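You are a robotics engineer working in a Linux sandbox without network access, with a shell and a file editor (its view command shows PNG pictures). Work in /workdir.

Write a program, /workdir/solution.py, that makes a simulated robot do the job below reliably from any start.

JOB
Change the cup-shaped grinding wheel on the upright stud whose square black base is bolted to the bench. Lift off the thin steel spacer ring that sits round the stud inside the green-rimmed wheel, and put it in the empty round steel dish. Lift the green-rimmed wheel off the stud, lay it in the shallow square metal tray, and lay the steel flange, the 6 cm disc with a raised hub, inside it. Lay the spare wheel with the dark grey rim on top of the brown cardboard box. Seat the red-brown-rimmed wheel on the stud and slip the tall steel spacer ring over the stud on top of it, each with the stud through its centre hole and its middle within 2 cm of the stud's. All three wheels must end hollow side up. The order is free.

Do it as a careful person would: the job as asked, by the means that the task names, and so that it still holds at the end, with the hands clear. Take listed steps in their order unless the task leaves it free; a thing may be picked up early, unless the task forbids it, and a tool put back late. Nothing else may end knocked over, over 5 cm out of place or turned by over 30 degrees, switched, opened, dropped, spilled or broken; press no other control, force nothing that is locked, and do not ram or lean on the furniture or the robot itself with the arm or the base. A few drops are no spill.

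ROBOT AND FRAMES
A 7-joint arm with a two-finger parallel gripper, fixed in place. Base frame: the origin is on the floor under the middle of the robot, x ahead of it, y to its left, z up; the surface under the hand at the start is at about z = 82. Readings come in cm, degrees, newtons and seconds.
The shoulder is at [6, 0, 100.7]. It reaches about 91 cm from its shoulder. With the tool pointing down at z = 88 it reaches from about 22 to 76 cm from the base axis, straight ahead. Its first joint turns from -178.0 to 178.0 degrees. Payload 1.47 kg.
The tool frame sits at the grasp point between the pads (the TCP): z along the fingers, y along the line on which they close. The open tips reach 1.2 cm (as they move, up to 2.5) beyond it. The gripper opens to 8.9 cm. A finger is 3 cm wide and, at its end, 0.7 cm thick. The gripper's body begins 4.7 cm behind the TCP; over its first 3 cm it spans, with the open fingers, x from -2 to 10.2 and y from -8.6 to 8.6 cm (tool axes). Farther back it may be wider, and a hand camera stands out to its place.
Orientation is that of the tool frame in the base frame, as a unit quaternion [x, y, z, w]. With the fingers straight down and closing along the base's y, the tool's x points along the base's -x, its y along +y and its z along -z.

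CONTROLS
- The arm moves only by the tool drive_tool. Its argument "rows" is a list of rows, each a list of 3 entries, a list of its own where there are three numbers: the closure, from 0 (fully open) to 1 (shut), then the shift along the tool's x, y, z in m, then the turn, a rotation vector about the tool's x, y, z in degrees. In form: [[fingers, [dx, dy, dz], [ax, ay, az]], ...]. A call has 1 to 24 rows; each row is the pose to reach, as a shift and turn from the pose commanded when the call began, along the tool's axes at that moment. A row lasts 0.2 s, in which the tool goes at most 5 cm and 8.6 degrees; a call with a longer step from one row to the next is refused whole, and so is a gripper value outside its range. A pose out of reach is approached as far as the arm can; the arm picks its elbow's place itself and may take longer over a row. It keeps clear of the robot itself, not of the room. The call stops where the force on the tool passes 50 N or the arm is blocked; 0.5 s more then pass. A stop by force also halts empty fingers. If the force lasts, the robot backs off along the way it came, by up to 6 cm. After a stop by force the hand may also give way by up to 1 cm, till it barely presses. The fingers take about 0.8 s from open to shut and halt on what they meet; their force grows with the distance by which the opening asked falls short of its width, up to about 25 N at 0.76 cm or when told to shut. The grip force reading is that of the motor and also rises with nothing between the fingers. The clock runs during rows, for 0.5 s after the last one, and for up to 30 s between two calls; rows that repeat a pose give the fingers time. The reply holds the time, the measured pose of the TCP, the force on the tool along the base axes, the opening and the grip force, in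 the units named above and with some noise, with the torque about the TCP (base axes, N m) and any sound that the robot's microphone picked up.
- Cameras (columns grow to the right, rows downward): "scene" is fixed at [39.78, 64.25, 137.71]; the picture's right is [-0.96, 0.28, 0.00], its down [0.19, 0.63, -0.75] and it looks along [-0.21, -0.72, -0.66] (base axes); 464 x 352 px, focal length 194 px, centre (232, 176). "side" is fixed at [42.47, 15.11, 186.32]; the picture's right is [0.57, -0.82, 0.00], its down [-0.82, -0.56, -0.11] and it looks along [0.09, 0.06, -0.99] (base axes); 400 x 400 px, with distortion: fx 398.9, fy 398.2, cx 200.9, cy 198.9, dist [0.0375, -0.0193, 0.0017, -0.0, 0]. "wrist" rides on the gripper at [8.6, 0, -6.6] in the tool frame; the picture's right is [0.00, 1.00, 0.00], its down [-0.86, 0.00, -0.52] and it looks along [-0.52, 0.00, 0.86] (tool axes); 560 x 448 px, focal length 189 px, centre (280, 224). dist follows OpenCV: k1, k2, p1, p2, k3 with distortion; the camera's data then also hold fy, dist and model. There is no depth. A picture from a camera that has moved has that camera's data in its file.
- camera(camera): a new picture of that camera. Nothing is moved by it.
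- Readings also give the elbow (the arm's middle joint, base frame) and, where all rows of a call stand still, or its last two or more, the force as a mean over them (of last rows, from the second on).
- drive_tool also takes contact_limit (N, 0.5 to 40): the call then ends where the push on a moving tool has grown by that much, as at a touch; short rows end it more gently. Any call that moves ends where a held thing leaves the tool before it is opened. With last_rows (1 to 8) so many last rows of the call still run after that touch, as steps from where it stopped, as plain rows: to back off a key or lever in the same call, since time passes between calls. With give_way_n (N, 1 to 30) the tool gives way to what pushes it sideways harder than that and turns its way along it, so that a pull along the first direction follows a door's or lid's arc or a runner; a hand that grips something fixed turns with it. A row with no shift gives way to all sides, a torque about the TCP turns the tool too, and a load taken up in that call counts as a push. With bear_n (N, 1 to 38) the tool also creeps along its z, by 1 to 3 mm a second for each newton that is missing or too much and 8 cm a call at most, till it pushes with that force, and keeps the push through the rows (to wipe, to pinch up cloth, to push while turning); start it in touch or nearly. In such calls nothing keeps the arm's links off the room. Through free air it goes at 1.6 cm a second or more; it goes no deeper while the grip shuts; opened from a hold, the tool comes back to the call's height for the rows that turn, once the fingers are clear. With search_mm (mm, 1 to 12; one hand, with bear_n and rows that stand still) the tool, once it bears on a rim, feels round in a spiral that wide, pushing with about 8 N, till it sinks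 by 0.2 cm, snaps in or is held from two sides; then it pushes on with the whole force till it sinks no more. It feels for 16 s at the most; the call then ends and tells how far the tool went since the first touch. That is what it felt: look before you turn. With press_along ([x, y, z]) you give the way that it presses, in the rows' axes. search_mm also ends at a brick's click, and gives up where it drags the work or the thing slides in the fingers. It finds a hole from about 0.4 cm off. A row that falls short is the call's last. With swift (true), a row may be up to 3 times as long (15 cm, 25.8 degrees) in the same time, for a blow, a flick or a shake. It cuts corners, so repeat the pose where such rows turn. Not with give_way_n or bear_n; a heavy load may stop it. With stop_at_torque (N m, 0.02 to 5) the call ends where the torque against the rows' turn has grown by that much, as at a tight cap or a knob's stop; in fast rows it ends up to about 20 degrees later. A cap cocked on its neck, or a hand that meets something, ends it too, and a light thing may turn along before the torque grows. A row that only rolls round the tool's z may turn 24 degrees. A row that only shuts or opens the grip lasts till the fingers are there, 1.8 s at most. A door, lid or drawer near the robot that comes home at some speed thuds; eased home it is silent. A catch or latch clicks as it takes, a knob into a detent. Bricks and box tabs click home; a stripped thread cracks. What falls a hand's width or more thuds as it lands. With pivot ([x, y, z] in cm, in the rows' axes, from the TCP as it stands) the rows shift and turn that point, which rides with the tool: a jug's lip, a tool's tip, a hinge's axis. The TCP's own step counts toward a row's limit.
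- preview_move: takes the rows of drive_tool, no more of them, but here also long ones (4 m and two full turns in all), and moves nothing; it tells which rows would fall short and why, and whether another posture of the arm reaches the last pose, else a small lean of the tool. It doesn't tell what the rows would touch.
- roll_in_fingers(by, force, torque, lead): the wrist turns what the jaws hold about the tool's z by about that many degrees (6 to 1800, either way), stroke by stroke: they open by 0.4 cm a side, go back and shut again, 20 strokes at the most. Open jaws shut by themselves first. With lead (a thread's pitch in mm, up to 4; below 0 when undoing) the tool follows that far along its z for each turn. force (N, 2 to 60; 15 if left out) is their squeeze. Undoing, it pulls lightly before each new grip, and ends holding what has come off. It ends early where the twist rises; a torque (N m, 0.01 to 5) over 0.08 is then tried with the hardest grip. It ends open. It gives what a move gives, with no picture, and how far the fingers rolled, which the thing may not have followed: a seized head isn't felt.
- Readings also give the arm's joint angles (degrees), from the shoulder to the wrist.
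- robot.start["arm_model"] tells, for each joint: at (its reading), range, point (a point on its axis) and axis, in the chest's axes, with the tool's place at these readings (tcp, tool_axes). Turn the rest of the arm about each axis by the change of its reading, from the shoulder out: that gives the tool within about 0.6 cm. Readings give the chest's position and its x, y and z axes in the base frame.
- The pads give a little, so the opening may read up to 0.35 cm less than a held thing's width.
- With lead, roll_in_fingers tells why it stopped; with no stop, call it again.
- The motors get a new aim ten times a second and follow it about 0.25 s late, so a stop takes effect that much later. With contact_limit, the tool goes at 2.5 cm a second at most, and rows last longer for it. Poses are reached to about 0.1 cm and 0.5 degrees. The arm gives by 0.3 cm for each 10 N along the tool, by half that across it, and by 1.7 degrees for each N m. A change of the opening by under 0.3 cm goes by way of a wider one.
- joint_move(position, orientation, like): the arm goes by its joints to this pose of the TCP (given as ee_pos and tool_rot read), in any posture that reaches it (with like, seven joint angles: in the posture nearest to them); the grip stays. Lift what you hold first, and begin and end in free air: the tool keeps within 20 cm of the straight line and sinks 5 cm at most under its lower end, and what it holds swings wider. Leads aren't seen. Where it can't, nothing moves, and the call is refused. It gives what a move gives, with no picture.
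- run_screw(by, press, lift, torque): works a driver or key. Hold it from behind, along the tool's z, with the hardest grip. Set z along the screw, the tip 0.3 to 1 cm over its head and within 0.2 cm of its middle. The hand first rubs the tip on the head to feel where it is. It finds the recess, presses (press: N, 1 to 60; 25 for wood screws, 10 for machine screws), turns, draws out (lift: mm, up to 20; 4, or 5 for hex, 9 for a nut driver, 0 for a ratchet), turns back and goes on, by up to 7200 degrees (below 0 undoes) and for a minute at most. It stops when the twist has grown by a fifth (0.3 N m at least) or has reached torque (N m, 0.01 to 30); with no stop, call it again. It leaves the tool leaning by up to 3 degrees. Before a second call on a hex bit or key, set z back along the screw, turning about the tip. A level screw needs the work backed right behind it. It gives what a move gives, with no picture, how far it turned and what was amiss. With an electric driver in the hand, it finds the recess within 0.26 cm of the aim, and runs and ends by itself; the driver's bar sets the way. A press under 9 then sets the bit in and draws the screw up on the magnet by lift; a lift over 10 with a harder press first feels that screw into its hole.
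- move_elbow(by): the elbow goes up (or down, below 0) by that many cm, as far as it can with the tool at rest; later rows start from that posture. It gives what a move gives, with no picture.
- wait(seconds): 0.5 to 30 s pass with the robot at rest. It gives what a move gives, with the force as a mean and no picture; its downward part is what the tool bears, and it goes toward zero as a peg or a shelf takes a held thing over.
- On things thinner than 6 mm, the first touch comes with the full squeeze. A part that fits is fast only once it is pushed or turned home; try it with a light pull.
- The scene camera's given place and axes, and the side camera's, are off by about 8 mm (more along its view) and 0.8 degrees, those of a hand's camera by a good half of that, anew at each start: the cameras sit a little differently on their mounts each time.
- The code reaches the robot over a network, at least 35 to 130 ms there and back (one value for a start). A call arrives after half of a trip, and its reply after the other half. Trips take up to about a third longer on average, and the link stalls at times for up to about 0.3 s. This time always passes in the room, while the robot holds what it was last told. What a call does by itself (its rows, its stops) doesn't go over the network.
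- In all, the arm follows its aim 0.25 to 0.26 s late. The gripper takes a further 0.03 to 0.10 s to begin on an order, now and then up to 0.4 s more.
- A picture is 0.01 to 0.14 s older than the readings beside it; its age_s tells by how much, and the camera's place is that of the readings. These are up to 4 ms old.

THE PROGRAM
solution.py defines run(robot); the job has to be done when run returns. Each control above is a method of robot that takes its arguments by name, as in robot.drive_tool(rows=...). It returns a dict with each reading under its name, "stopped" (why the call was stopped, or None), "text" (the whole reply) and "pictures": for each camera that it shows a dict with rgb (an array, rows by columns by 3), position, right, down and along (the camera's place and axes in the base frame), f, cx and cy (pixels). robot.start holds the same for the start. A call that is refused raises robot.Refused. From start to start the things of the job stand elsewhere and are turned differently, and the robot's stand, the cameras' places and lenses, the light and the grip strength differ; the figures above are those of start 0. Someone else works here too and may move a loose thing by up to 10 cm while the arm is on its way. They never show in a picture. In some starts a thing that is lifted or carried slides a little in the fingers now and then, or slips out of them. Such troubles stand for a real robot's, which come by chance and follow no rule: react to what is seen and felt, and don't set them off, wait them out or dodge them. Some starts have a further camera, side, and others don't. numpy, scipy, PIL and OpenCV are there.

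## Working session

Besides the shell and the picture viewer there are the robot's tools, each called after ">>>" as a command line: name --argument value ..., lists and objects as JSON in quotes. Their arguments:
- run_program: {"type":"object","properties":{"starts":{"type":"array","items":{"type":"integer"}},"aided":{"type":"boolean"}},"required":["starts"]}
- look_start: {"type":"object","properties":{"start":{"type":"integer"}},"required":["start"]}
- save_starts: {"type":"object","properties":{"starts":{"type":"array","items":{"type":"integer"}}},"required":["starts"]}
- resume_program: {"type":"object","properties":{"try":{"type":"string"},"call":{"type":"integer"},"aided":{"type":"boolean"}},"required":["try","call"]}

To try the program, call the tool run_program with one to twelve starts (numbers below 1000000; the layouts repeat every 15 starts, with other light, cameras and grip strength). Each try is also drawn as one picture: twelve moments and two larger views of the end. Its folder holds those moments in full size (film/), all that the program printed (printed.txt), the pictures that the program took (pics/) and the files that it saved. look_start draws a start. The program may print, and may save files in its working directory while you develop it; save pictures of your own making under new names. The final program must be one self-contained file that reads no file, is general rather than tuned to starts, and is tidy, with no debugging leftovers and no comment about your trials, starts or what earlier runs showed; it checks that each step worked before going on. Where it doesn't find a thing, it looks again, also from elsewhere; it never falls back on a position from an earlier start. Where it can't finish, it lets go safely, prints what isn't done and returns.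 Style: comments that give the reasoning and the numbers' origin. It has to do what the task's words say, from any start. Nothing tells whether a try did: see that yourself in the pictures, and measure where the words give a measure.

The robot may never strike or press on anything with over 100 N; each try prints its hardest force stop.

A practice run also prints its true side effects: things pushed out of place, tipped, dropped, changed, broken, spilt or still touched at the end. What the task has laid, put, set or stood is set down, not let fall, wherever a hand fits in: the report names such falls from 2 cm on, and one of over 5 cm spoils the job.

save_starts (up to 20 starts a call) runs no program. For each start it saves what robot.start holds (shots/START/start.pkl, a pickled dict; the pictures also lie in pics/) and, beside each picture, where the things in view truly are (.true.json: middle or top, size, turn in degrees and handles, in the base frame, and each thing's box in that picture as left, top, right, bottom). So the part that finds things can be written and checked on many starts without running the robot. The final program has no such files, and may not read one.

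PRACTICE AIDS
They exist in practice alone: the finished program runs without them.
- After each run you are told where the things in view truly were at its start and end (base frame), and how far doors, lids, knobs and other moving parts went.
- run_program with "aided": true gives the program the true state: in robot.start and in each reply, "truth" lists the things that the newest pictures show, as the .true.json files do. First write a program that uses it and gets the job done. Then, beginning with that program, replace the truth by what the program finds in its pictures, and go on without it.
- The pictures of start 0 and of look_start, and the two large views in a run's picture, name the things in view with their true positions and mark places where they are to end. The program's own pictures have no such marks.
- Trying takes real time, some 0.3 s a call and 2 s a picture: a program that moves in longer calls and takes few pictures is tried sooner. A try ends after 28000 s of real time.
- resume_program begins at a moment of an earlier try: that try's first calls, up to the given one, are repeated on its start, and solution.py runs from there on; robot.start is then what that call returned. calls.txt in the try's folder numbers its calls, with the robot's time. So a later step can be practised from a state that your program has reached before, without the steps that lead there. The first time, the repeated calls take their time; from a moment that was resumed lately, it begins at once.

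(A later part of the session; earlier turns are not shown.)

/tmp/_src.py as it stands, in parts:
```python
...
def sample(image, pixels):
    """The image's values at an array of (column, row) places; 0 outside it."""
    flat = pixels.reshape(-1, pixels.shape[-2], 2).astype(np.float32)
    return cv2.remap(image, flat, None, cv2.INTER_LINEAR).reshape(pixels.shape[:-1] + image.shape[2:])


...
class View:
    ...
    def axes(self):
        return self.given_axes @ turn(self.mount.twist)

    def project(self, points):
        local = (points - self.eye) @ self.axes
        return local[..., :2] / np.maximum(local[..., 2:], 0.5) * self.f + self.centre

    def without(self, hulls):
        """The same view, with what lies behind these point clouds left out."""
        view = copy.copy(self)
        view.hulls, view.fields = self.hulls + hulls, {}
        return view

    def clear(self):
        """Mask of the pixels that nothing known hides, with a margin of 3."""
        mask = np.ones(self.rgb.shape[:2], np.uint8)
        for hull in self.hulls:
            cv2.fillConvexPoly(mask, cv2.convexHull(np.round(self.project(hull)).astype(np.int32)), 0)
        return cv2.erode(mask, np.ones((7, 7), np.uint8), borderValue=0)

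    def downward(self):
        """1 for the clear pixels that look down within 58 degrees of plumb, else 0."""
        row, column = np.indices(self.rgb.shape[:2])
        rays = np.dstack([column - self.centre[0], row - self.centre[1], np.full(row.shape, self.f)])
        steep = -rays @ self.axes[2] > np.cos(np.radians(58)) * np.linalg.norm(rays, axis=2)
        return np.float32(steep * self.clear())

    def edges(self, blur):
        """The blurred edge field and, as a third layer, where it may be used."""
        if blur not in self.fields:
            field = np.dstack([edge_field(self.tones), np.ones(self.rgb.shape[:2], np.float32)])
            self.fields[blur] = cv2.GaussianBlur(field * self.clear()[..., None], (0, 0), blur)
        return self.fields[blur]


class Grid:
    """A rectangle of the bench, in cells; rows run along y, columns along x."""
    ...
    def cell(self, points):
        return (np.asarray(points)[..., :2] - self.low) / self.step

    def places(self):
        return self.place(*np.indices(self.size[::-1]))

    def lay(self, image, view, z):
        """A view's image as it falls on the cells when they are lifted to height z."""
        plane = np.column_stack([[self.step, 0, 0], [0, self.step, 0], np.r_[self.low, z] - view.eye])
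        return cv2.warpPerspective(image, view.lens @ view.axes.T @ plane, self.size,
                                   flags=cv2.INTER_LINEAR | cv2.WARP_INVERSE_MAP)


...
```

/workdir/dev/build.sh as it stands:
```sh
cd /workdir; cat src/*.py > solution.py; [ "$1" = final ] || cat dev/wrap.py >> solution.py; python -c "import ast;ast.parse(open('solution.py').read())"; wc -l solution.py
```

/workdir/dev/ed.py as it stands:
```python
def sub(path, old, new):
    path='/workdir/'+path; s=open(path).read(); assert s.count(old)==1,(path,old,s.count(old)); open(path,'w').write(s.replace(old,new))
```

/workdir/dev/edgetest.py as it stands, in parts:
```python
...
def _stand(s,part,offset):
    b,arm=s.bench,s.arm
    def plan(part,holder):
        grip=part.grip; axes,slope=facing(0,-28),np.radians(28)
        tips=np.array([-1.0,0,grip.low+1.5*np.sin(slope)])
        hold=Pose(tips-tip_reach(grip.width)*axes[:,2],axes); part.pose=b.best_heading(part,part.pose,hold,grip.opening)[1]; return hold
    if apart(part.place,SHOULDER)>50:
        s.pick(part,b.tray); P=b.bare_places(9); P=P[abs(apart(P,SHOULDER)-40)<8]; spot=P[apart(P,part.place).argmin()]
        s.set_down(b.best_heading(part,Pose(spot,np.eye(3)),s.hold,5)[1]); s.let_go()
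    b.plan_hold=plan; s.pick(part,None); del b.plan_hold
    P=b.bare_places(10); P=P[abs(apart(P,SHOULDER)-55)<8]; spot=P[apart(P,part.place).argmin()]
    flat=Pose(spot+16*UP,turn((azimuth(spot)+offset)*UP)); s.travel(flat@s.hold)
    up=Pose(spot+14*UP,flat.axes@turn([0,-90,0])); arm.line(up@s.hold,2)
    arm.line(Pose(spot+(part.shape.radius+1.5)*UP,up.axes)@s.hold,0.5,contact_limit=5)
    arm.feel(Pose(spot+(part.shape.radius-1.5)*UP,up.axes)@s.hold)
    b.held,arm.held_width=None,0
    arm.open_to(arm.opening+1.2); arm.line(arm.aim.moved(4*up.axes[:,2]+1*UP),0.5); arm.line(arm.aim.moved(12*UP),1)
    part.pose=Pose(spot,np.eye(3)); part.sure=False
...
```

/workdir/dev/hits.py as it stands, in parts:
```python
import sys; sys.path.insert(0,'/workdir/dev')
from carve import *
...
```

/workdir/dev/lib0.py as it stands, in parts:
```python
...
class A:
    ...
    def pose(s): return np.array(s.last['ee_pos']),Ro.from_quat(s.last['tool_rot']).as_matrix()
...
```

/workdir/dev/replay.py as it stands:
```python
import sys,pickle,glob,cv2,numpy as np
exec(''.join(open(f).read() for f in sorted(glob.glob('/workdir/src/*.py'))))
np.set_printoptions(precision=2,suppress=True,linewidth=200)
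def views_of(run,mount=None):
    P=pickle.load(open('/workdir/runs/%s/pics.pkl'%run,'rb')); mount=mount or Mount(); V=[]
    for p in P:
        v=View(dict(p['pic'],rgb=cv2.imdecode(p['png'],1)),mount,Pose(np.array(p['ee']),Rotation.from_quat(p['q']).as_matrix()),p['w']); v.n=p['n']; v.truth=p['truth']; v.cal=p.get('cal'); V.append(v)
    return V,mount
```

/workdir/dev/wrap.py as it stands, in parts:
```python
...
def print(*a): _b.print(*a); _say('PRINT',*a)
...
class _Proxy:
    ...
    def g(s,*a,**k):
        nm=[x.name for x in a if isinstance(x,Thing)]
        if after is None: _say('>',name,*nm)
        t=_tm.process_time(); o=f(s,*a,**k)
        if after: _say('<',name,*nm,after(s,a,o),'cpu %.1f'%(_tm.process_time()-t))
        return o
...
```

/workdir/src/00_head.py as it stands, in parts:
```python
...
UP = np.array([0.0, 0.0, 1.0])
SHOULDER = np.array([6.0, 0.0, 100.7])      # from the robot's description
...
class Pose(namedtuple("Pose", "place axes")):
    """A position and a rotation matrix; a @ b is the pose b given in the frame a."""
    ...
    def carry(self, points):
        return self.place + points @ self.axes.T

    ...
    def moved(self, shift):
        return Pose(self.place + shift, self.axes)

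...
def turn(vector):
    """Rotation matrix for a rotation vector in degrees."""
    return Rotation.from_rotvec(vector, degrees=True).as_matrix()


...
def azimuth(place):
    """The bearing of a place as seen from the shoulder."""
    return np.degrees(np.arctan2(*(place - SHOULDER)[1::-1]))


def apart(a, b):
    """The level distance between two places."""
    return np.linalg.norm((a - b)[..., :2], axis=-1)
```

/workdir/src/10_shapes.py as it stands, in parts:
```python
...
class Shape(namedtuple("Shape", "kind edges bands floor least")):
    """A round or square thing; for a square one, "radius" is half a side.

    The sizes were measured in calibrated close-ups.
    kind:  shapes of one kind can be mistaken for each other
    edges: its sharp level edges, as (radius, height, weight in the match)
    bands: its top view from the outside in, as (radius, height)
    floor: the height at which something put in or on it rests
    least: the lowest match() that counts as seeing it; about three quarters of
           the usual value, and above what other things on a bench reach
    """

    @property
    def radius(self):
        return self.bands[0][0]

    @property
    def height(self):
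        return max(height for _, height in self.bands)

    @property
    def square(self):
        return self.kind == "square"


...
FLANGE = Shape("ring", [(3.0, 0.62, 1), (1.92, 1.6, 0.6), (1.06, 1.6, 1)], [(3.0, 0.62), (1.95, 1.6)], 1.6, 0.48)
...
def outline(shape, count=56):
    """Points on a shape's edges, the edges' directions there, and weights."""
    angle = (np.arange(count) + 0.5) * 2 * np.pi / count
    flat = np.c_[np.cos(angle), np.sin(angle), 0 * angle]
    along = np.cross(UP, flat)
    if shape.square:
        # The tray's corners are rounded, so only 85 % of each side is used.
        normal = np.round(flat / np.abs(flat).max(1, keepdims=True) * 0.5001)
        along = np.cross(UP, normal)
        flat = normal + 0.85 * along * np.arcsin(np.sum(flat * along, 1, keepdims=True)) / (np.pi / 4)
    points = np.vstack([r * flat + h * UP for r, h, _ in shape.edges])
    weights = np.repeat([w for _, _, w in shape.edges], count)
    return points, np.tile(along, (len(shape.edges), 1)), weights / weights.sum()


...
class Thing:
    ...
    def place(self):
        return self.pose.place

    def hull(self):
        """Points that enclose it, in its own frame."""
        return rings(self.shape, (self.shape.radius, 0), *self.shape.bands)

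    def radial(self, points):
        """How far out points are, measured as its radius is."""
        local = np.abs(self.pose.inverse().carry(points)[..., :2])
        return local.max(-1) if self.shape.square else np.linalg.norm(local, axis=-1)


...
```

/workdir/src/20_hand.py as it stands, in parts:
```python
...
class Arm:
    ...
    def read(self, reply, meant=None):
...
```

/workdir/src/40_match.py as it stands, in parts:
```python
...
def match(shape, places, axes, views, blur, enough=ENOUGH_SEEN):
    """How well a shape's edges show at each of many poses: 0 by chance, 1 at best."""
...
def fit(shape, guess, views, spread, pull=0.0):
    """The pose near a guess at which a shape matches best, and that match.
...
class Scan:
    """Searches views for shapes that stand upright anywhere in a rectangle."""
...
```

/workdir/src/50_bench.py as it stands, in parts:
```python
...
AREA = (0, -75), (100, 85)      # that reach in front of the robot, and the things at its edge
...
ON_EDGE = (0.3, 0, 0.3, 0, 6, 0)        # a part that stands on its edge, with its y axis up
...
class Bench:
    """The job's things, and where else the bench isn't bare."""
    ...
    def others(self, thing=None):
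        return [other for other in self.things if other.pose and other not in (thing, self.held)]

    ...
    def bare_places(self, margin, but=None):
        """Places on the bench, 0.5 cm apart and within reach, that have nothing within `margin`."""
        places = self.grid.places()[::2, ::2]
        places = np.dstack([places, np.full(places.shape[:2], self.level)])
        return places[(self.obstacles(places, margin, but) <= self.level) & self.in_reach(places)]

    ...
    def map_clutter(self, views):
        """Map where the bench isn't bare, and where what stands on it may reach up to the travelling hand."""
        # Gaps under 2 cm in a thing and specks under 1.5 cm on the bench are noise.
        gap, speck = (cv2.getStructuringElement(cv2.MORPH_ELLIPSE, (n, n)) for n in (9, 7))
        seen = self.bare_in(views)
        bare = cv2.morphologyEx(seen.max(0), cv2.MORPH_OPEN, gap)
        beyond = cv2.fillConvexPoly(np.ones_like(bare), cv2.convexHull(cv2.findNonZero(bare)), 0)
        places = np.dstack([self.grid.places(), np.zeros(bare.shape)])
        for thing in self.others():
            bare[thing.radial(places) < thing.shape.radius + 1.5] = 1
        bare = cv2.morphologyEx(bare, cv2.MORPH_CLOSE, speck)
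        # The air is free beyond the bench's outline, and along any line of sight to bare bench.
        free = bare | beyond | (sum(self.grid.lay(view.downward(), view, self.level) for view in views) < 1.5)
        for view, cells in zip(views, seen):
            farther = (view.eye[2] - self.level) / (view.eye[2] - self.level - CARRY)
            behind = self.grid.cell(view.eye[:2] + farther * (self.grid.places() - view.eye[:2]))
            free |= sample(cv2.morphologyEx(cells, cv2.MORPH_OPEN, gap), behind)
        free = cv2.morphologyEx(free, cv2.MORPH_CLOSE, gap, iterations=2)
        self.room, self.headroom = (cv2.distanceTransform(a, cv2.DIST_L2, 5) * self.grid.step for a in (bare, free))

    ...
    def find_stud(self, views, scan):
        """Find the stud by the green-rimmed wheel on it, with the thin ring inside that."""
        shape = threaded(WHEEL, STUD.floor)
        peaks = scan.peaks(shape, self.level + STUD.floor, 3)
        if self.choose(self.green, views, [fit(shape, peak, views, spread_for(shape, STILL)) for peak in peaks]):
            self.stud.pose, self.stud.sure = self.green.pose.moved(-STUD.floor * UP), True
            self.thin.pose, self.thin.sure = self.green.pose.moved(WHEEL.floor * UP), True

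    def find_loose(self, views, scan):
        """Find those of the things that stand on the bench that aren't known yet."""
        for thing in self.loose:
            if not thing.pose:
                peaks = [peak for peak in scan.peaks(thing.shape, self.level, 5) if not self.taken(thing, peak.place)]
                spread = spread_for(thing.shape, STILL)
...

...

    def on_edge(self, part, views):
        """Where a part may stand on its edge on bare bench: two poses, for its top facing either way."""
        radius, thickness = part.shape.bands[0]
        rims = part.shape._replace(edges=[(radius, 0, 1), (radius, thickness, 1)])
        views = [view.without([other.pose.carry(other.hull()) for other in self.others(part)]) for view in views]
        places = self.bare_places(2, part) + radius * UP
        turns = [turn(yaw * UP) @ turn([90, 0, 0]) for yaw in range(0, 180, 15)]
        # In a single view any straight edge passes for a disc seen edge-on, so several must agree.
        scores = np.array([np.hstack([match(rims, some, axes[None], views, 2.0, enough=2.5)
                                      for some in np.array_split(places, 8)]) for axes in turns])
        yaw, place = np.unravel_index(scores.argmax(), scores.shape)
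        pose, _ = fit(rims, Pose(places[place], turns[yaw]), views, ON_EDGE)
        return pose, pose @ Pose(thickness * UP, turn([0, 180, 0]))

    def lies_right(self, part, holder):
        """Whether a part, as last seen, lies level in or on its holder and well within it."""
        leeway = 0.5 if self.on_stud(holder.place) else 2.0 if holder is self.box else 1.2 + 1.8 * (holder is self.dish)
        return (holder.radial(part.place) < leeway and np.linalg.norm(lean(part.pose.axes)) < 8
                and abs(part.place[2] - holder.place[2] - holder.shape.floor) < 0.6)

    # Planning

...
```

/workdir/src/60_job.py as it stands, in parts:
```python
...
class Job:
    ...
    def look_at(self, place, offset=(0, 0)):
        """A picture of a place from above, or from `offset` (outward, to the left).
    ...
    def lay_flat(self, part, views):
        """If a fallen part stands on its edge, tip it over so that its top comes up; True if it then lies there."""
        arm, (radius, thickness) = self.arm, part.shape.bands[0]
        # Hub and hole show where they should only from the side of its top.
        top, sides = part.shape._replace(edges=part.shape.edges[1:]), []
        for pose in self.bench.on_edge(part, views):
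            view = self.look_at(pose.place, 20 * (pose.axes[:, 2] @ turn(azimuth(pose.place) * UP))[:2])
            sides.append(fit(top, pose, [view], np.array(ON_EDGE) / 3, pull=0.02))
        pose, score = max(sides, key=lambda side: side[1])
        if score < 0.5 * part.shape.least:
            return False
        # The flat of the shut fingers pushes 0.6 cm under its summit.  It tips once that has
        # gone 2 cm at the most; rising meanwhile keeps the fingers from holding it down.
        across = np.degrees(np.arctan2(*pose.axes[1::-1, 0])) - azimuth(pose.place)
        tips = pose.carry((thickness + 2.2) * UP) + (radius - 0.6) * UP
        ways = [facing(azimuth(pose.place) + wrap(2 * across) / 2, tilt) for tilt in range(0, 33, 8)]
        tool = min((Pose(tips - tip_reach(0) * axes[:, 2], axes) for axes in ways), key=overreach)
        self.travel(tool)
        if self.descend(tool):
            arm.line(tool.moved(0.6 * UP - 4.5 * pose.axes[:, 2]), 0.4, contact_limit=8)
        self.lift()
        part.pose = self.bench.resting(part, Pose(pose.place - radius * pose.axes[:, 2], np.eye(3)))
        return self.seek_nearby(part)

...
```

```bash
cd /workdir && cat > /tmp/e.py <<'EOF'
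import sys; sys.path.insert(0,'/workdir/dev')
from ed import sub
sub('src/50_bench.py','''        free = bare | beyond | (sum(self.grid.lay(view.downward(), view, self.level) for view in views) < 1.5)
''','''        hulls = [thing.pose.carry(thing.hull()) for thing in self.others()]
        unseen = sum(self.grid.lay(view.without(hulls).downward(), view, self.level) for view in views) < 1.5
        free = bare | beyond | unseen
''')
EOF
python /tmp/e.py; python dev/hits.py | tail -15 | cut -d']' -f2-3; sed -i 's/gap, iterations=2)/gap)/' src/50_bench.py;  python dev/hits.py | tail -15| cut -d']' -f2-3; python dev/carve.py
```

```text
 [ 9 14 17 18 21 23] [24, 30, 30, 24, 24, 24, 24
 [18 20 19 20 20 20] [24, 24, 30, 24, 24, 24, 24
 [12 14 15 20 20 17] [24, 24, 24, 24, 24, 24, 24
 [4 5 5 6 3 7] [24, 24, 24, 24, 24, 24, 24
 [16 17 19 20 24 24] [24, 24, 24, 24, 24, 24, 24
 [ 9  9 13 15 17 15] [24, 24, 24, 24, 24, 24, 24
 [15 19 20 20 21 24] [24, 24, 30, 24, 24, 24, 24
 [ 8  6 14  9 16 20] [24, 24, 30, 24, 24, 24, 24
 [20 28 28 28 28 28] [24, 24, 24, 24, 24, 24, 24
 [ 1  6  9  6 14  5] [24, 24, 30, 24, 24, 24, 24
 [16 16 20 22 19 17] [24, 24, 24, 24, 24, 24, 24
 [11 20 21 19 21 21] [24, 24, 24, 24, 24, 24, 24
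 [11 19 18 23 23 23] [24, 24, 24, 24, 24, 24, 24
 [ 9 15 16 23 23 23] [24, 30, 37, 24, 24, 24, 24
 [16 18 22 22 25 25] [24, 24, 24, 24, 24, 30, 24
 [ 9 15 18 22 22 23] [24, 30, 37, 24, 24, 24, 24
 [18 18 16 20 20 20] [24, 37, 37, 24, 30, 24, 24
 [12 14 15 20 18 17] [24, 24, 24, 24, 24, 24, 24
 [4 5 5 6 4 7] [24, 24, 24, 24, 24, 24, 24
 [19 17 19 20 24 24] [24, 24, 30, 24, 24, 24, 24
 [10 11 15 15 17 15] [24, 30, 24, 24, 24, 24, 24
 [15 19 20 21 23 24] [24, 24, 37, 24, 24, 24, 24
 [ 9  9 16 12 21 24] [24, 37, 37, 30, 24, 24, 24
 [20 28 28 28 28 28] [24, 30, 37, 24, 24, 24, 24
 [ 6  9  9  6 14  9] [24, 24, 30, 24, 24, 24, 24
 [16 19 20 22 19 17] [24, 24, 24, 24, 24, 24, 24
 [11 20 21 19 21 21] [24, 24, 24, 24, 24, 24, 24
 [12 18 22 23 23 23] [24, 24, 30, 24, 24, 24, 24
 [11 17 18 19 23 23] [24, 37, 37, 30, 24, 24, 24
 [16 16 17 19 25 25] [24, 24, 24, 24, 24, 30, 24
1.1444048881530762
```

View /workdir/v/a.png

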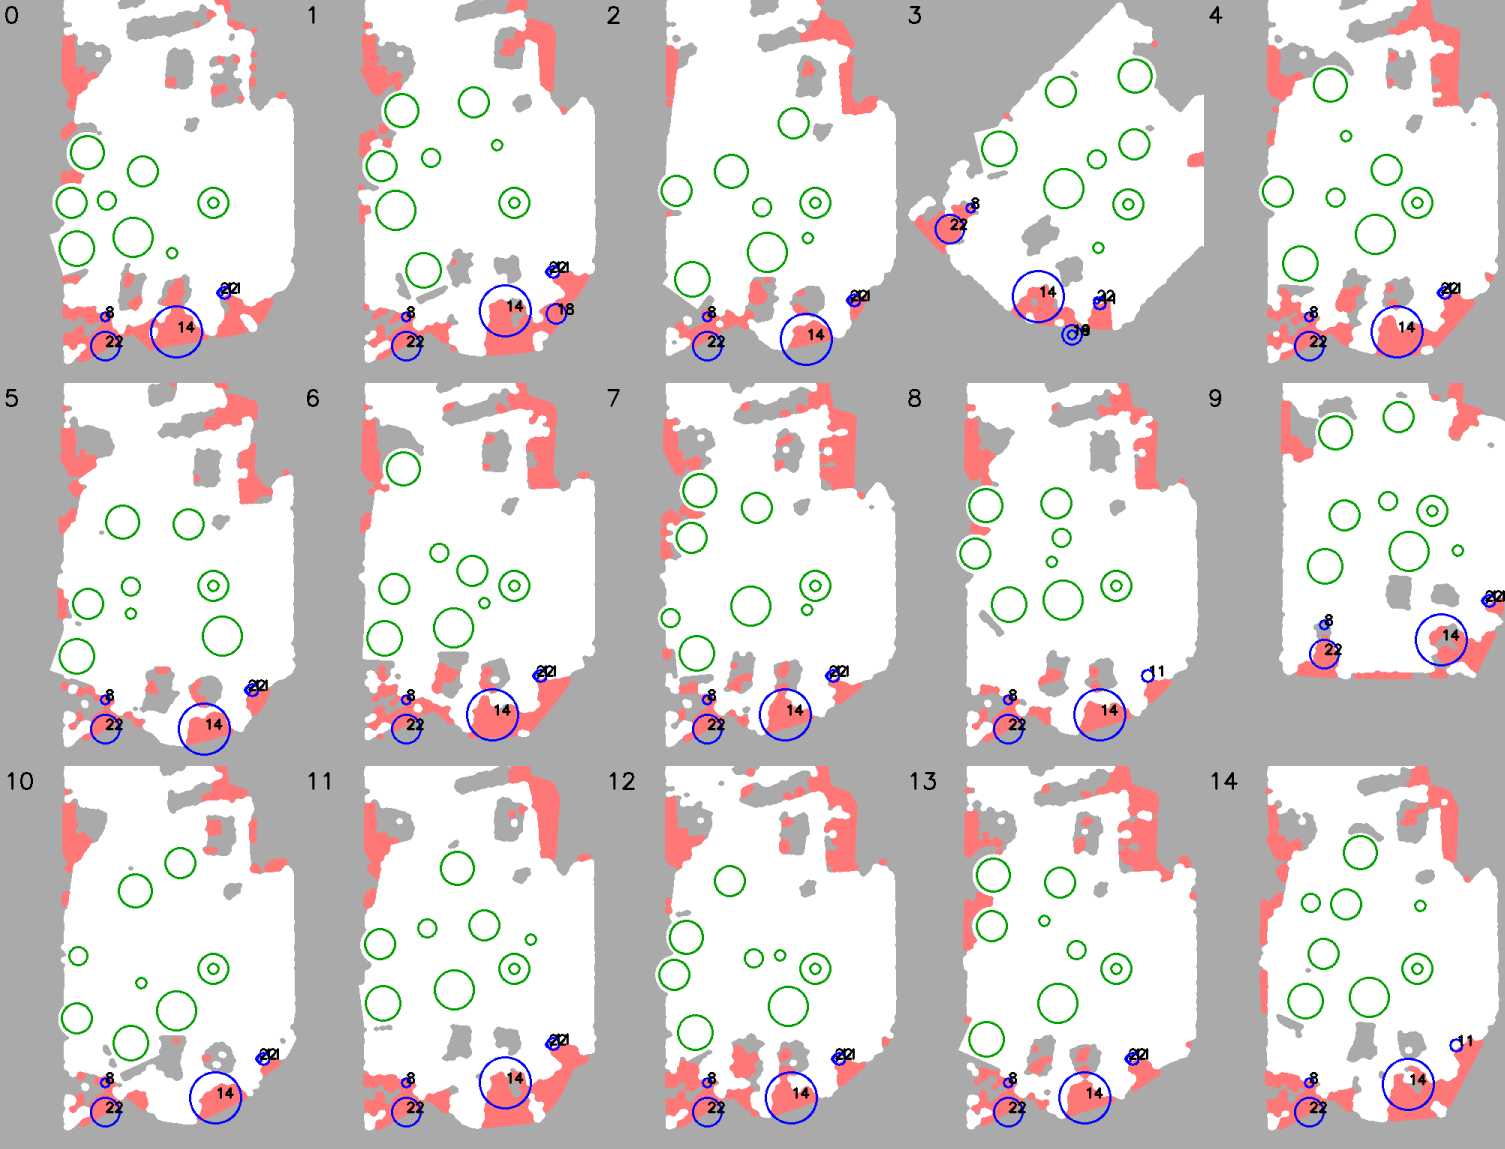

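```bash
cd /workdir && sed -i 's/free = cv2.morphologyEx(free, cv2.MORPH_CLOSE, gap)/free = cv2.morphologyEx(free, cv2.MORPH_CLOSE, gap, iterations=2)/' src/50_bench.py && cat > /tmp/e.py <<'EOF'
import sys; sys.path.insert(0,'/workdir/dev')
from ed import sub
sub('src/50_bench.py','''        beyond = cv2.fillConvexPoly''','''        if not bare.any():
            return
        beyond = cv2.fillConvexPoly''')
sub('src/50_bench.py','''        # The air is free beyond the bench's outline, and along any line of sight to bare bench.
''','''        # Something may be tall where the pictures show it within the bench's outline,
        # unless a line of sight to bare bench passes through there at carrying height.
''')
sub('src/50_bench.py','''        """Where a part may stand on its edge on bare bench: two poses, for its top facing either way."""''',
'''        """Where a part most likely stands on its edge on bare bench, taking its top to face the robot."""''')
sub('src/50_bench.py','''        turns = [turn(yaw * UP) @ turn([90, 0, 0]) for yaw in range(0, 180, 15)]
''','''        turns = [turn(yaw * UP) @ turn([90, 0, 0]) for yaw in range(0, 180, 10)]
''')
sub('src/50_bench.py','''        return pose, pose @ Pose(thickness * UP, turn([0, 180, 0]))
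''','''        return pose if pose.axes[:2, 2] @ (SHOULDER - pose.place)[:2] > 0 else part.reversed(pose)
''')
sub('src/10_shapes.py','''    def radial(self, points):
''','''    def reversed(self, pose):
        """The pose with top and underside swapped, and the outer rim where it was."""
        return pose @ Pose(self.shape.bands[0][1] * UP, turn([0, 180, 0]))

    def radial(self, points):
''')
sub('src/60_job.py','''        # Hub and hole show where they should only from the side of its top.
        top, sides = part.shape._replace(edges=part.shape.edges[1:]), []
        for pose in self.bench.on_edge(part, views):
            view = self.look_at(pose.place, 20 * (pose.axes[:, 2] @ turn(azimuth(pose.place) * UP))[:2])
            sides.append(fit(top, pose, [view], np.array(ON_EDGE) / 3, pull=0.02))
        pose, score = max(sides, key=lambda side: side[1])
        if score < 0.5 * part.shape.least:
            return False
''','''        guess = self.bench.on_edge(part, views)
        view = self.look_at(guess.place, 20 * (guess.axes[:, 2] @ turn(azimuth(guess.place) * UP))[:2])
        # The face that now shows is its top, or else its underside, where the hole is flush with the rim.
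        plain = part.shape._replace(edges=[(radius, thickness, 1), (part.shape.edges[-1][0], thickness, 1)])
        (top, top_score), (under, under_score) = (fit(face, guess, [view], ON_EDGE) for face in (part.shape, plain))
        if max(top_score, under_score) < 0.8 * part.shape.least:
            return False
        pose = top if top_score > under_score else part.reversed(under)
''')
sub('dev/edgetest.py',"P=b.bare_places(10); P=P[abs(apart(P,SHOULDER)-55)<8]; spot=P[apart(P,part.place).argmin()]","P=b.bare_places(8); P=P[abs(apart(P,SHOULDER)-58)<8]; spot=P[apart(P,np.array([60,0,0])).argmin()]")
EOF
python /tmp/e.py; cat > dev/edge3.py <<'EOF'
import sys,time; sys.path.insert(0,'/workdir/dev')
from replay import *
V,m=views_of('016_start3'); m.shift,m.twist,m.bench=V[-1].cal
b=Bench(); b.mount=m; F=V[:9]
b.find_stud(F,Scan(F,*AREA)); b.find_loose(F,Scan(F,*AREA)); b.map_clutter(F)
part=b.flange
for ns in((76,81,84),(89,92,95)):
    vs=[v for v in V if v.n in ns]; g=b.on_edge(part,vs); print(g.place,g.axes[:,2])
print([t for t in vs[1].truth if 'flange' in t['name']])
radius, thickness = part.shape.bands[0]
plain = part.shape._replace(edges=[(radius, thickness, 1), (part.shape.edges[-1][0], thickness, 1)])
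ims=[]
for v in V:
    if v.n in (89,92,95,98,101):
        r=[fit(face,g,[v],ON_EDGE) for face in (part.shape,plain)]
        print(v.n,round(float((v.eye-g.place)@g.axes[:,2])),[(round(float(s),2),p.place,p.axes[:,2]) for p,s in r])
        c=v.project(g.place[None])[0].astype(int); im=cv2.resize(v.rgb[c[1]-50:c[1]+50,c[0]-50:c[0]+50],None,fx=3,fy=3,interpolation=cv2.INTER_CUBIC)
        for q in v.project(g.carry(outline(FLANGE)[0])): cv2.circle(im,tuple(((q-c+50.5)*3).astype(int).tolist()),0,(255,0,0),-1)
        ims.append(im)
cv2.imwrite('v/a.png',np.hstack(ims)[...,::-1])
EOF
python dev/edge3.py
```

```text
[53.57  5.99 85.02] [-0.93 -0.37 -0.  ]
[54.05  5.62 85.02] [-0.95 -0.31 -0.  ]
[{'name': 'wheel flange', 'centre': [52.6, 3.7, 84.9], 'size': [6.0, 6.0, 1.6], 'yaw': -61.0, 'tilt': 90, 'foot_top_z': [81.2, 88.6]}]
89 5 [(0.42, array([54.24,  5.97, 85.02]), array([-0.85, -0.53, -0.  ])), (0.37, array([53.94,  6.18, 85.02]), array([-0.87, -0.48, -0.  ]))]
92 2 [(0.57, array([54.81,  4.86, 85.02]), array([-0.88, -0.48, -0.  ])), (0.42, array([54.71,  4.78, 85.02]), array([-0.9 , -0.44, -0.  ]))]
95 10 [(0.19, array([53.86,  5.43, 85.02]), array([-0.73, -0.68, -0.  ])), (0.26, array([54.99,  4.49, 85.02]), array([-0.94, -0.34, -0.  ]))]
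98 -3 [(0.34, array([55.35,  5.13, 85.02]), array([-0.89, -0.47, -0.  ])), (0.38, array([55.26,  5.15, 85.02]), array([-0.9 , -0.44, -0.  ]))]
101 12 [(0.22, array([54.4 ,  4.57, 85.02]), array([-0.86, -0.51, -0.  ])), (0.13, array([55.14,  6.39, 85.02]), array([-0.92, -0.4 , -0.  ]))]
```

View /workdir/v/a.png

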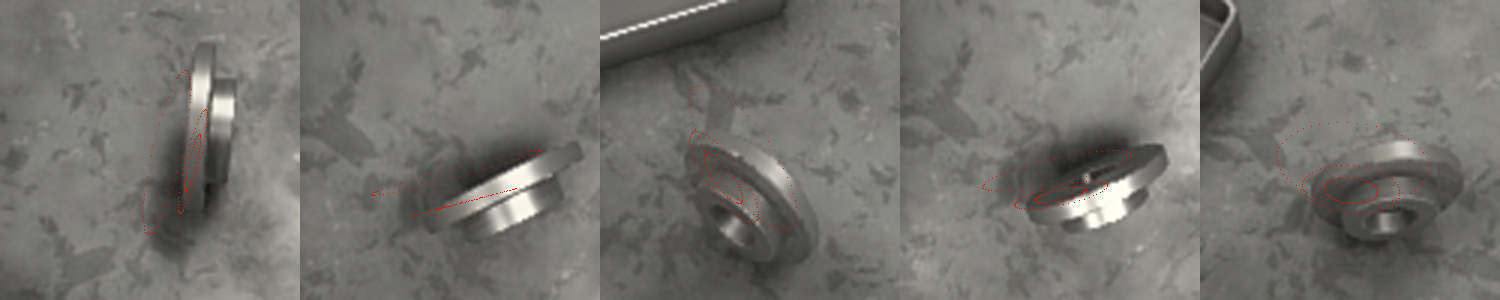

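```bash
cd /workdir && cat >> dev/edge3.py <<'EOF'
ax=turn(-61*UP)@turn([90,0,0]); print(ax[:,2])
T=Pose(np.array([52.6,3.7,85.0])-0.8*ax[:,2],ax)
print(sample(b.room,b.grid.cell(T.place[None])[None]))
rims=part.shape._replace(edges=[(radius,0,1),(radius,thickness,1)])
vs=[v for v in V if v.n in (89,92,95)]
p,s=fit(rims,T,vs,ON_EDGE); print(p.place,p.axes[:,2],s,match(rims,p.place[None],p.axes[None],vs,2.0),match(rims,g.place[None],g.axes[None],vs,2.0))
ims=[]
for v in V:
    if v.n in (89,92,95,98,101):
        print(v.n,[round(float(fit(face,T,[v],np.array(ON_EDGE)/2)[1]),2) for face in (part.shape,plain,rims)])
        c=v.project(T.place[None])[0].astype(int); im=cv2.resize(v.rgb[c[1]-50:c[1]+50,c[0]-50:c[0]+50],None,fx=3,fy=3,interpolation=cv2.INTER_CUBIC)
        for q in v.project(p.carry(outline(FLANGE)[0])): cv2.circle(im,tuple(((q-c+50.5)*3).astype(int).tolist()),0,(255,0,0),-1)
        ims.append(im)
cv2.imwrite('v/a.png',np.hstack(ims)[...,::-1])
EOF
python dev/edge3.py | tail -8
```

```text
[-0.87 -0.48  0.  ]
[[19.29]]
[53.36  3.99 85.  ] [-0.87 -0.49  0.  ] 0.24731088 [0.11] [0.13]
89 [0.49, 0.47, 0.28]
92 [0.4, 0.51, 0.36]
95 [0.3, 0.28, 0.23]
98 [0.11, 0.3, 0.39]
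101 [0.33, 0.27, 0.3]
```

View /workdir/v/a.png

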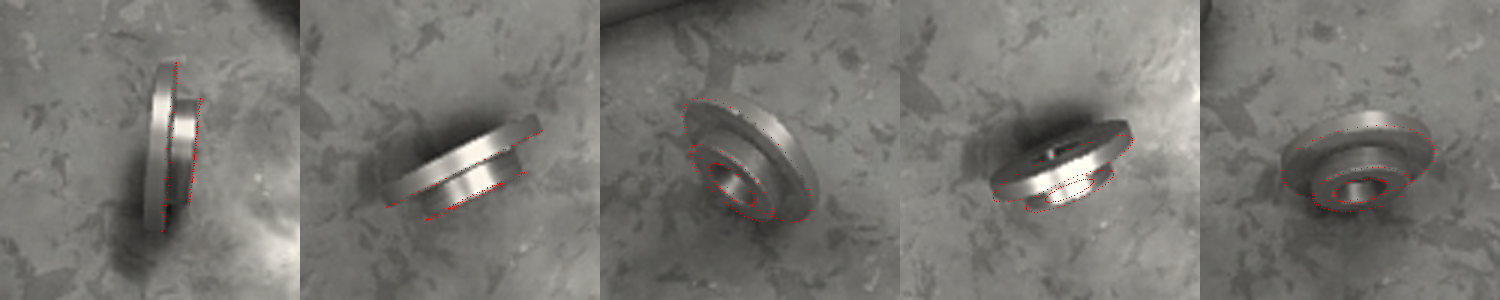

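```bash
cd /workdir && cat > dev/edge4.py <<'EOF'
import sys,time; sys.path.insert(0,'/workdir/dev')
from replay import *
import replay
def allround(shape):
    return shape._replace(edges=shape.edges+[(shape.edges[0][0],0,1),(shape.edges[-1][0],0,1)])
def local(shape,c,vs,level):
    P=Grid(c[:2]-3.5,c[:2]+3.5,0.25).places().reshape(-1,2); P=np.c_[P,np.full(len(P),level+shape.radius)]
    fits=[]
    for yaw in range(0,360,10):
        ax=turn(yaw*UP)@turn([90,0,0]); s=match(shape,P,ax[None],vs,1.2); fits.append((s.max(),Pose(P[s.argmax()],ax)))
    fits.sort(key=lambda f:-f[0])
    F=sorted([fit(shape,p,vs,np.array(ON_EDGE)/2) for _,p in fits[:8]],key=lambda f:-f[1])
    seen=[]
    for p,s in F:
        if all(np.linalg.norm(p.place-q.place)>0.3 or p.axes[:,2]@q.axes[:,2]<0.9 for q in seen): seen.append(p); print('   ',round(float(s),2),p.place,p.axes[:,2])
for run,sets,c in(('016_start3',[(76,81,84),(89,92,95),(89,92,95,101)],[54,5.6,0]),('012_start17',[(157,160,163)],[56.2,20.8,0])):
    V,m=views_of(run); m.shift,m.twist,m.bench=V[-1].cal
    for ns in sets:
        print(run,ns); t=time.time(); local(allround(FLANGE),np.array(c,float),[v for v in V if v.n in ns],m.bench); print('  ',round(time.time()-t,1))
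EOF
python dev/edge4.py
```

```text
016_start3 (76, 81, 84)
    0.33 [52.87  3.63 85.02] [0.87 0.49 0.  ]
    0.29 [54.2   4.53 85.02] [-0.88 -0.48  0.  ]
   2.2
016_start3 (89, 92, 95)
    0.32 [52.82  3.73 85.02] [0.87 0.49 0.  ]
    0.29 [54.18  4.56 85.02] [-0.88 -0.48  0.  ]
   2.3
016_start3 (89, 92, 95, 101)
    0.28 [52.84  3.7  85.02] [0.87 0.49 0.  ]
    0.24 [52.03  3.27 85.02] [0.85 0.53 0.  ]
    0.24 [54.2   4.56 85.02] [-0.88 -0.48  0.  ]
   3.0
012_start17 (157, 160, 163)
    0.3 [56.14 20.8  84.98] [ 0.42 -0.91  0.  ]
    0.25 [56.16 20.76 84.98] [-0.42  0.91  0.  ]
    0.16 [55.33 21.89 84.98] [ 0.65 -0.76  0.  ]
   2.3
```

```bash
cd /workdir && python - <<'EOF'
s=open('dev/edge4.py').read()
s=s.replace('''def local(''','''_o=replay.outline
def outl(shape,count=56):
    p,a,w=_o(shape,count); k=p[:,1]>float(sys.argv[1])*np.hypot(p[:,0],p[:,1]); return p[k],a[k],w[k]/w[k].sum()
replay.outline=outl
def allround(shape):
    return shape._replace(edges=[(3,0,1),(3,0.62,1),(1.92,1.6,1)]+eval(sys.argv[2]))
def local(''')
open('dev/edge5.py','w').write(s)
EOF
python dev/edge5.py 0 "[]"; echo; python dev/edge5.py 0.2 "[(1.92,0.62,0.5)]"
```

```text
016_start3 (76, 81, 84)
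    0.36 [53.37  3.91 85.02] [-0.88 -0.48  0.  ]
    0.33 [52.84  3.57 85.02] [0.87 0.49 0.  ]
    0.28 [51.61  5.65 85.02] [0.84 0.54 0.  ]
    0.25 [53.7   5.36 85.02] [-0.85 -0.52  0.  ]
    0.24 [54.56  5.13 85.02] [-0.87 -0.5   0.  ]
    0.19 [51.28  4.14 85.02] [0.59 0.81 0.  ]
    0.17 [51.78  3.01 85.02] [0.74 0.67 0.  ]
   0.8
016_start3 (89, 92, 95)
    0.34 [53.25  4.15 85.02] [-0.87 -0.5   0.  ]
    0.31 [52.85  3.55 85.02] [0.88 0.48 0.  ]
    0.28 [51.85  5.3  85.02] [0.85 0.52 0.  ]
    0.26 [53.79  3.07 85.02] [-0.89 -0.45  0.  ]
    0.24 [53.68  5.42 85.02] [-0.86 -0.51  0.  ]
    0.18 [51.26  4.15 85.02] [0.59 0.81 0.  ]
    0.16 [51.81  2.54 85.02] [0.67 0.74 0.  ]
   0.8
016_start3 (89, 92, 95, 101)
    0.34 [53.32  3.98 85.02] [-0.87 -0.48  0.  ]
    0.31 [52.79  3.64 85.02] [0.87 0.49 0.  ]
    0.24 [53.78  3.06 85.02] [-0.9  -0.44  0.  ]
    0.24 [51.98  3.4  85.02] [0.84 0.54 0.  ]
    0.18 [51.28  4.09 85.02] [0.58 0.81 0.  ]
    0.17 [51.79  2.97 85.02] [0.73 0.68 0.  ]
   0.8
012_start17 (157, 160, 163)
    0.44 [56.16 20.81 84.98] [ 0.43 -0.91  0.  ]
    0.38 [56.43 20.23 84.98] [-0.43  0.9   0.  ]
    0.26 [55.9  21.32 84.98] [ 0.41 -0.91  0.  ]
    0.18 [56.43 21.55 84.98] [ 0.74 -0.67  0.  ]
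    0.14 [57.07 19.19 84.98] [-0.61  0.79  0.  ]
   1.4

016_start3 (76, 81, 84)
    0.4 [53.25  4.16 85.02] [-0.87 -0.5   0.  ]
    0.37 [52.71  3.85 85.02] [0.87 0.5  0.  ]
    0.31 [53.74  3.25 85.02] [-0.88 -0.47  0.  ]
    0.24 [53.69  5.39 85.02] [-0.86 -0.52  0.  ]
    0.19 [54.6   4.34 85.02] [-0.96 -0.26  0.  ]
   1.7
016_start3 (89, 92, 95)
    0.38 [53.24  4.18 85.02] [-0.87 -0.49  0.  ]
    0.35 [52.69  3.89 85.02] [0.87 0.5  0.  ]
    0.32 [52.8   4.99 85.02] [-0.86 -0.51  0.  ]
    0.31 [53.8   3.13 85.02] [-0.88 -0.47  0.  ]
    0.23 [54.29  4.2  85.02] [-0.8 -0.6  0. ]
    0.19 [54.59  4.34 85.02] [-0.96 -0.26  0.  ]
   1.8
016_start3 (89, 92, 95, 101)
    0.38 [53.33  3.97 85.02] [-0.87 -0.48  0.  ]
    0.34 [52.78  3.68 85.02] [0.87 0.49 0.  ]
    0.29 [53.79  3.12 85.02] [-0.89 -0.46  0.  ]
    0.26 [51.97  3.46 85.02] [0.83 0.56 0.  ]
    0.19 [51.43  3.84 85.02] [0.6 0.8 0. ]
   1.9
012_start17 (157, 160, 163)
    0.42 [56.15 20.82 84.98] [ 0.43 -0.9   0.  ]
    0.32 [56.43 20.23 84.98] [-0.43  0.9   0.  ]
    0.21 [56.65 21.09 84.98] [ 0.51 -0.86  0.  ]
   1.4
```

```bash
cd /workdir && cat > /tmp/e.py <<'EOF'
import sys; sys.path.insert(0,'/workdir/dev')
from ed import sub
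s=open('src/50_bench.py').read()
a=s.index('    def on_edge'); b=s.index('    def lies_right')
new='''    def on_edge(self, part, views):
        """The pose of a part that stands on its edge on bare bench, or None."""
        radius, found = part.shape.radius, []
        # From above, the upper halves of its outer edges show, now with that of its underside.
        shape = part.shape._replace(kind="arch", edges=[
            (r, height, 1) for r, height, _ in part.shape.edges[:-1] + [(radius, 0, 1)]])
        views = [view.without([other.pose.carry(other.hull()) for other in self.others(part)]) for view in views]
        places = self.bare_places(radius + 2, part) + radius * UP
        if not len(places):
            return None
        for yaw in range(0, 360, 12):
            axes = turn(yaw * UP) @ turn([90, 0, 0])
            # In a single view any straight edge passes for a disc seen edge-on, so several must agree.
            scores = np.hstack([match(shape, some, axes[None], views, 2.0, enough=2.5)
                                for some in np.array_split(places, len(places) // 5000 + 1)])
            found += [(scores[best], Pose(places[best], axes)) for best in np.argsort(-scores)[:5]]
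        found.sort(key=lambda peak: -peak[0])
        pose, score = max((fit(shape, pose, views, ON_EDGE) for _, pose in found[:25]), key=lambda best: best[1])
        return pose if score > 0.28 else None       # upright steel mirrors the bench, and shows faintly

'''
open('src/50_bench.py','w').write(s[:a]+new+s[b:])
sub('src/10_shapes.py','''    def reversed(self, pose):
        """The pose with top and underside swapped, and the outer rim where it was."""
        return pose @ Pose(self.shape.bands[0][1] * UP, turn([0, 180, 0]))

''','')
sub('src/10_shapes.py','''    angle = (np.arange(count) + 0.5) * 2 * np.pi / count
''','''    angle = (np.arange(count) + 0.5) * (np.pi if shape.kind == "arch" else 2 * np.pi) / count
''')
sub('src/10_shapes.py','''    kind:  shapes of one kind can be mistaken for each other
''','''    kind:  shapes of one kind can be mistaken for each other; an "arch" is half a circle
''')
s=open('src/60_job.py').read()
a=s.index("        arm, (radius, thickness) = self.arm"); b=s.index("        # The flat of the shut fingers")
open('src/60_job.py','w').write(s[:a]+'''        arm, pose, (radius, thickness) = self.arm, self.bench.on_edge(part, views), part.shape.bands[0]
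        if not pose:
            return False
'''+s[b:])
EOF
python /tmp/e.py; cat > dev/edge3.py <<'EOF'
import sys,time; sys.path.insert(0,'/workdir/dev')
from replay import *
import replay
_fit=fit; F=[]
def fit(*a,**k):
    o=_fit(*a,**k); F.append(o); return o
replay.fit=fit
for run,sets in(('016_start3',[(76,81,84),(89,92,95)]),('012_start17',[(157,160,163),(168,172,176,180,183,186),(189,192,195,198,201,204)])):
    V,m=views_of(run); m.shift,m.twist,m.bench=V[-1].cal
    b=Bench(); b.mount=m; S=V[:9]
    b.find_stud(S,Scan(S,*AREA)); b.find_loose(S,Scan(S,*AREA)); b.map_clutter(S)
    if '17' in run: b.green.pose=b.tray.pose.moved(0.35*UP); b.thin.pose=b.dish.pose.moved(1.4*UP)
    for ns in sets:
        F.clear(); t=time.time(); g=b.on_edge(b.flange,[v for v in V if v.n in ns]); print(run,ns,round(time.time()-t,1))
        seen=[]
        for p,s in sorted(F,key=lambda f:-f[1]):
            if len(seen)<3 and all(np.linalg.norm(p.place-q.place)>0.4 or p.axes[:,2]@q.axes[:,2]<0.9 for q in seen): seen.append(p); print('   ',round(float(s),2),p.place,p.axes[:,2])
    for part in (b.flange,b.tall):
        F.clear(); print('none:',b.on_edge(part,S[6:9]) is None,max(s for _,s in F))
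EOF
python dev/edge3.py
```

```text
016_start3 (76, 81, 84) 9.7
    0.35 [53.32  4.   85.02] [-0.87 -0.49  0.  ]
    0.32 [52.84  3.58 85.02] [0.87 0.49 0.  ]
    0.3 [52.7   5.14 85.02] [-0.86 -0.51  0.  ]
016_start3 (89, 92, 95) 9.4
    0.34 [53.27  4.11 85.02] [-0.87 -0.49  0.  ]
    0.31 [52.8   3.65 85.02] [0.87 0.49 0.  ]
    0.29 [52.71  5.13 85.02] [-0.86 -0.51  0.  ]
none: True 0.18230073
none: True 0.25586224
012_start17 (157, 160, 163) 15.1
    0.43 [56.16 20.8  84.98] [ 0.43 -0.9   0.  ]
    0.38 [56.43 20.23 84.98] [-0.43  0.9   0.  ]
    0.26 [55.9  21.32 84.98] [ 0.42 -0.91  0.  ]
012_start17 (168, 172, 176, 180, 183, 186) 27.7
    0.43 [56.22 20.79 84.98] [ 0.42 -0.91  0.  ]
    0.33 [56.51 20.2  84.98] [-0.41  0.91  0.  ]
012_start17 (189, 192, 195, 198, 201, 204) 29.2
    0.39 [56.21 20.77 84.98] [ 0.42 -0.91  0.  ]
    0.33 [56.49 20.2  84.98] [-0.42  0.91  0.  ]
none: False 0.688319
none: False 0.8660908
```

```bash
cd /workdir && cat > /tmp/e.py <<'EOF'
import sys; sys.path.insert(0,'/workdir/dev')
from ed import sub
s=open('src/50_bench.py').read()
a=s.index('    def on_edge'); b=s.index('    def lies_right')
new='''    def on_edge(self, part, views):
        """The pose of a part that stands on its edge on bare bench, or None."""
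        def scores(places, axes, blur):
            # In a single view any straight edge passes for a disc seen edge-on, so several must agree.
            return match(shape, places, axes[None], views, blur, enough=2.5)

        # From above, the upper halves of its outer edges show, now with that of its underside.
        radius, peaks = part.shape.radius, []
        edges = [(r, height, 1) for r, height, _ in part.shape.edges[:-1]] + [(radius, 0, 1)]
        shape = part.shape._replace(kind="arch", edges=edges)
        views = [view.without([other.pose.carry(other.hull()) for other in self.others(part)]) for view in views]
        places = self.bare_places(radius + 2, part) + radius * UP
        for yaw, first in itertools.product(range(0, 360, 12), range(0, len(places), 5000)):
            some, axes = places[first:first + 5000], turn(yaw * UP) @ turn([90, 0, 0])
            rough = scores(some, axes, 2.0)
            peaks += [(rough[best], Pose(some[best], axes)) for best in np.argsort(-rough)[:5]]
        peaks.sort(key=lambda peak: -peak[0])
        poses = [fit(shape, pose, views, ON_EDGE)[0] for _, pose in peaks[:25]]
        fine = [scores(pose.place[None], pose.axes, 0.7)[0] for pose in poses]
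        # Upright steel mirrors the bench and shows faintly: 0.35 or so, against 0.2 by chance.
        return poses[np.argmax(fine)] if max(fine, default=0) > 0.28 else None

'''
open('src/50_bench.py','w').write(s[:a]+new+s[b:])
EOF
python /tmp/e.py; sed -i 's/^for run,sets in.*/for run,sets in(("016_start3",[(89,92,95)]),("012_start17",[(157,160,163)])):/' dev/edge3.py; python dev/edge3.py; sh dev/build.sh; cat dev/edgetest.py >> solution.py
```

```text
016_start3 (89, 92, 95) 7.8
    0.34 [53.27  4.11 85.02] [-0.87 -0.49  0.  ]
    0.31 [52.8   3.65 85.02] [0.87 0.49 0.  ]
    0.29 [52.71  5.13 85.02] [-0.86 -0.51  0.  ]
none: True 0.18230073
none: True 0.25586224
012_start17 (157, 160, 163) 15.3
    0.43 [56.16 20.8  84.98] [ 0.43 -0.9   0.  ]
    0.38 [56.43 20.23 84.98] [-0.43  0.9   0.  ]
    0.26 [55.9  21.32 84.98] [ 0.42 -0.91  0.  ]
none: True 0.688319
none: True 0.8660908
1385 solution.py
```

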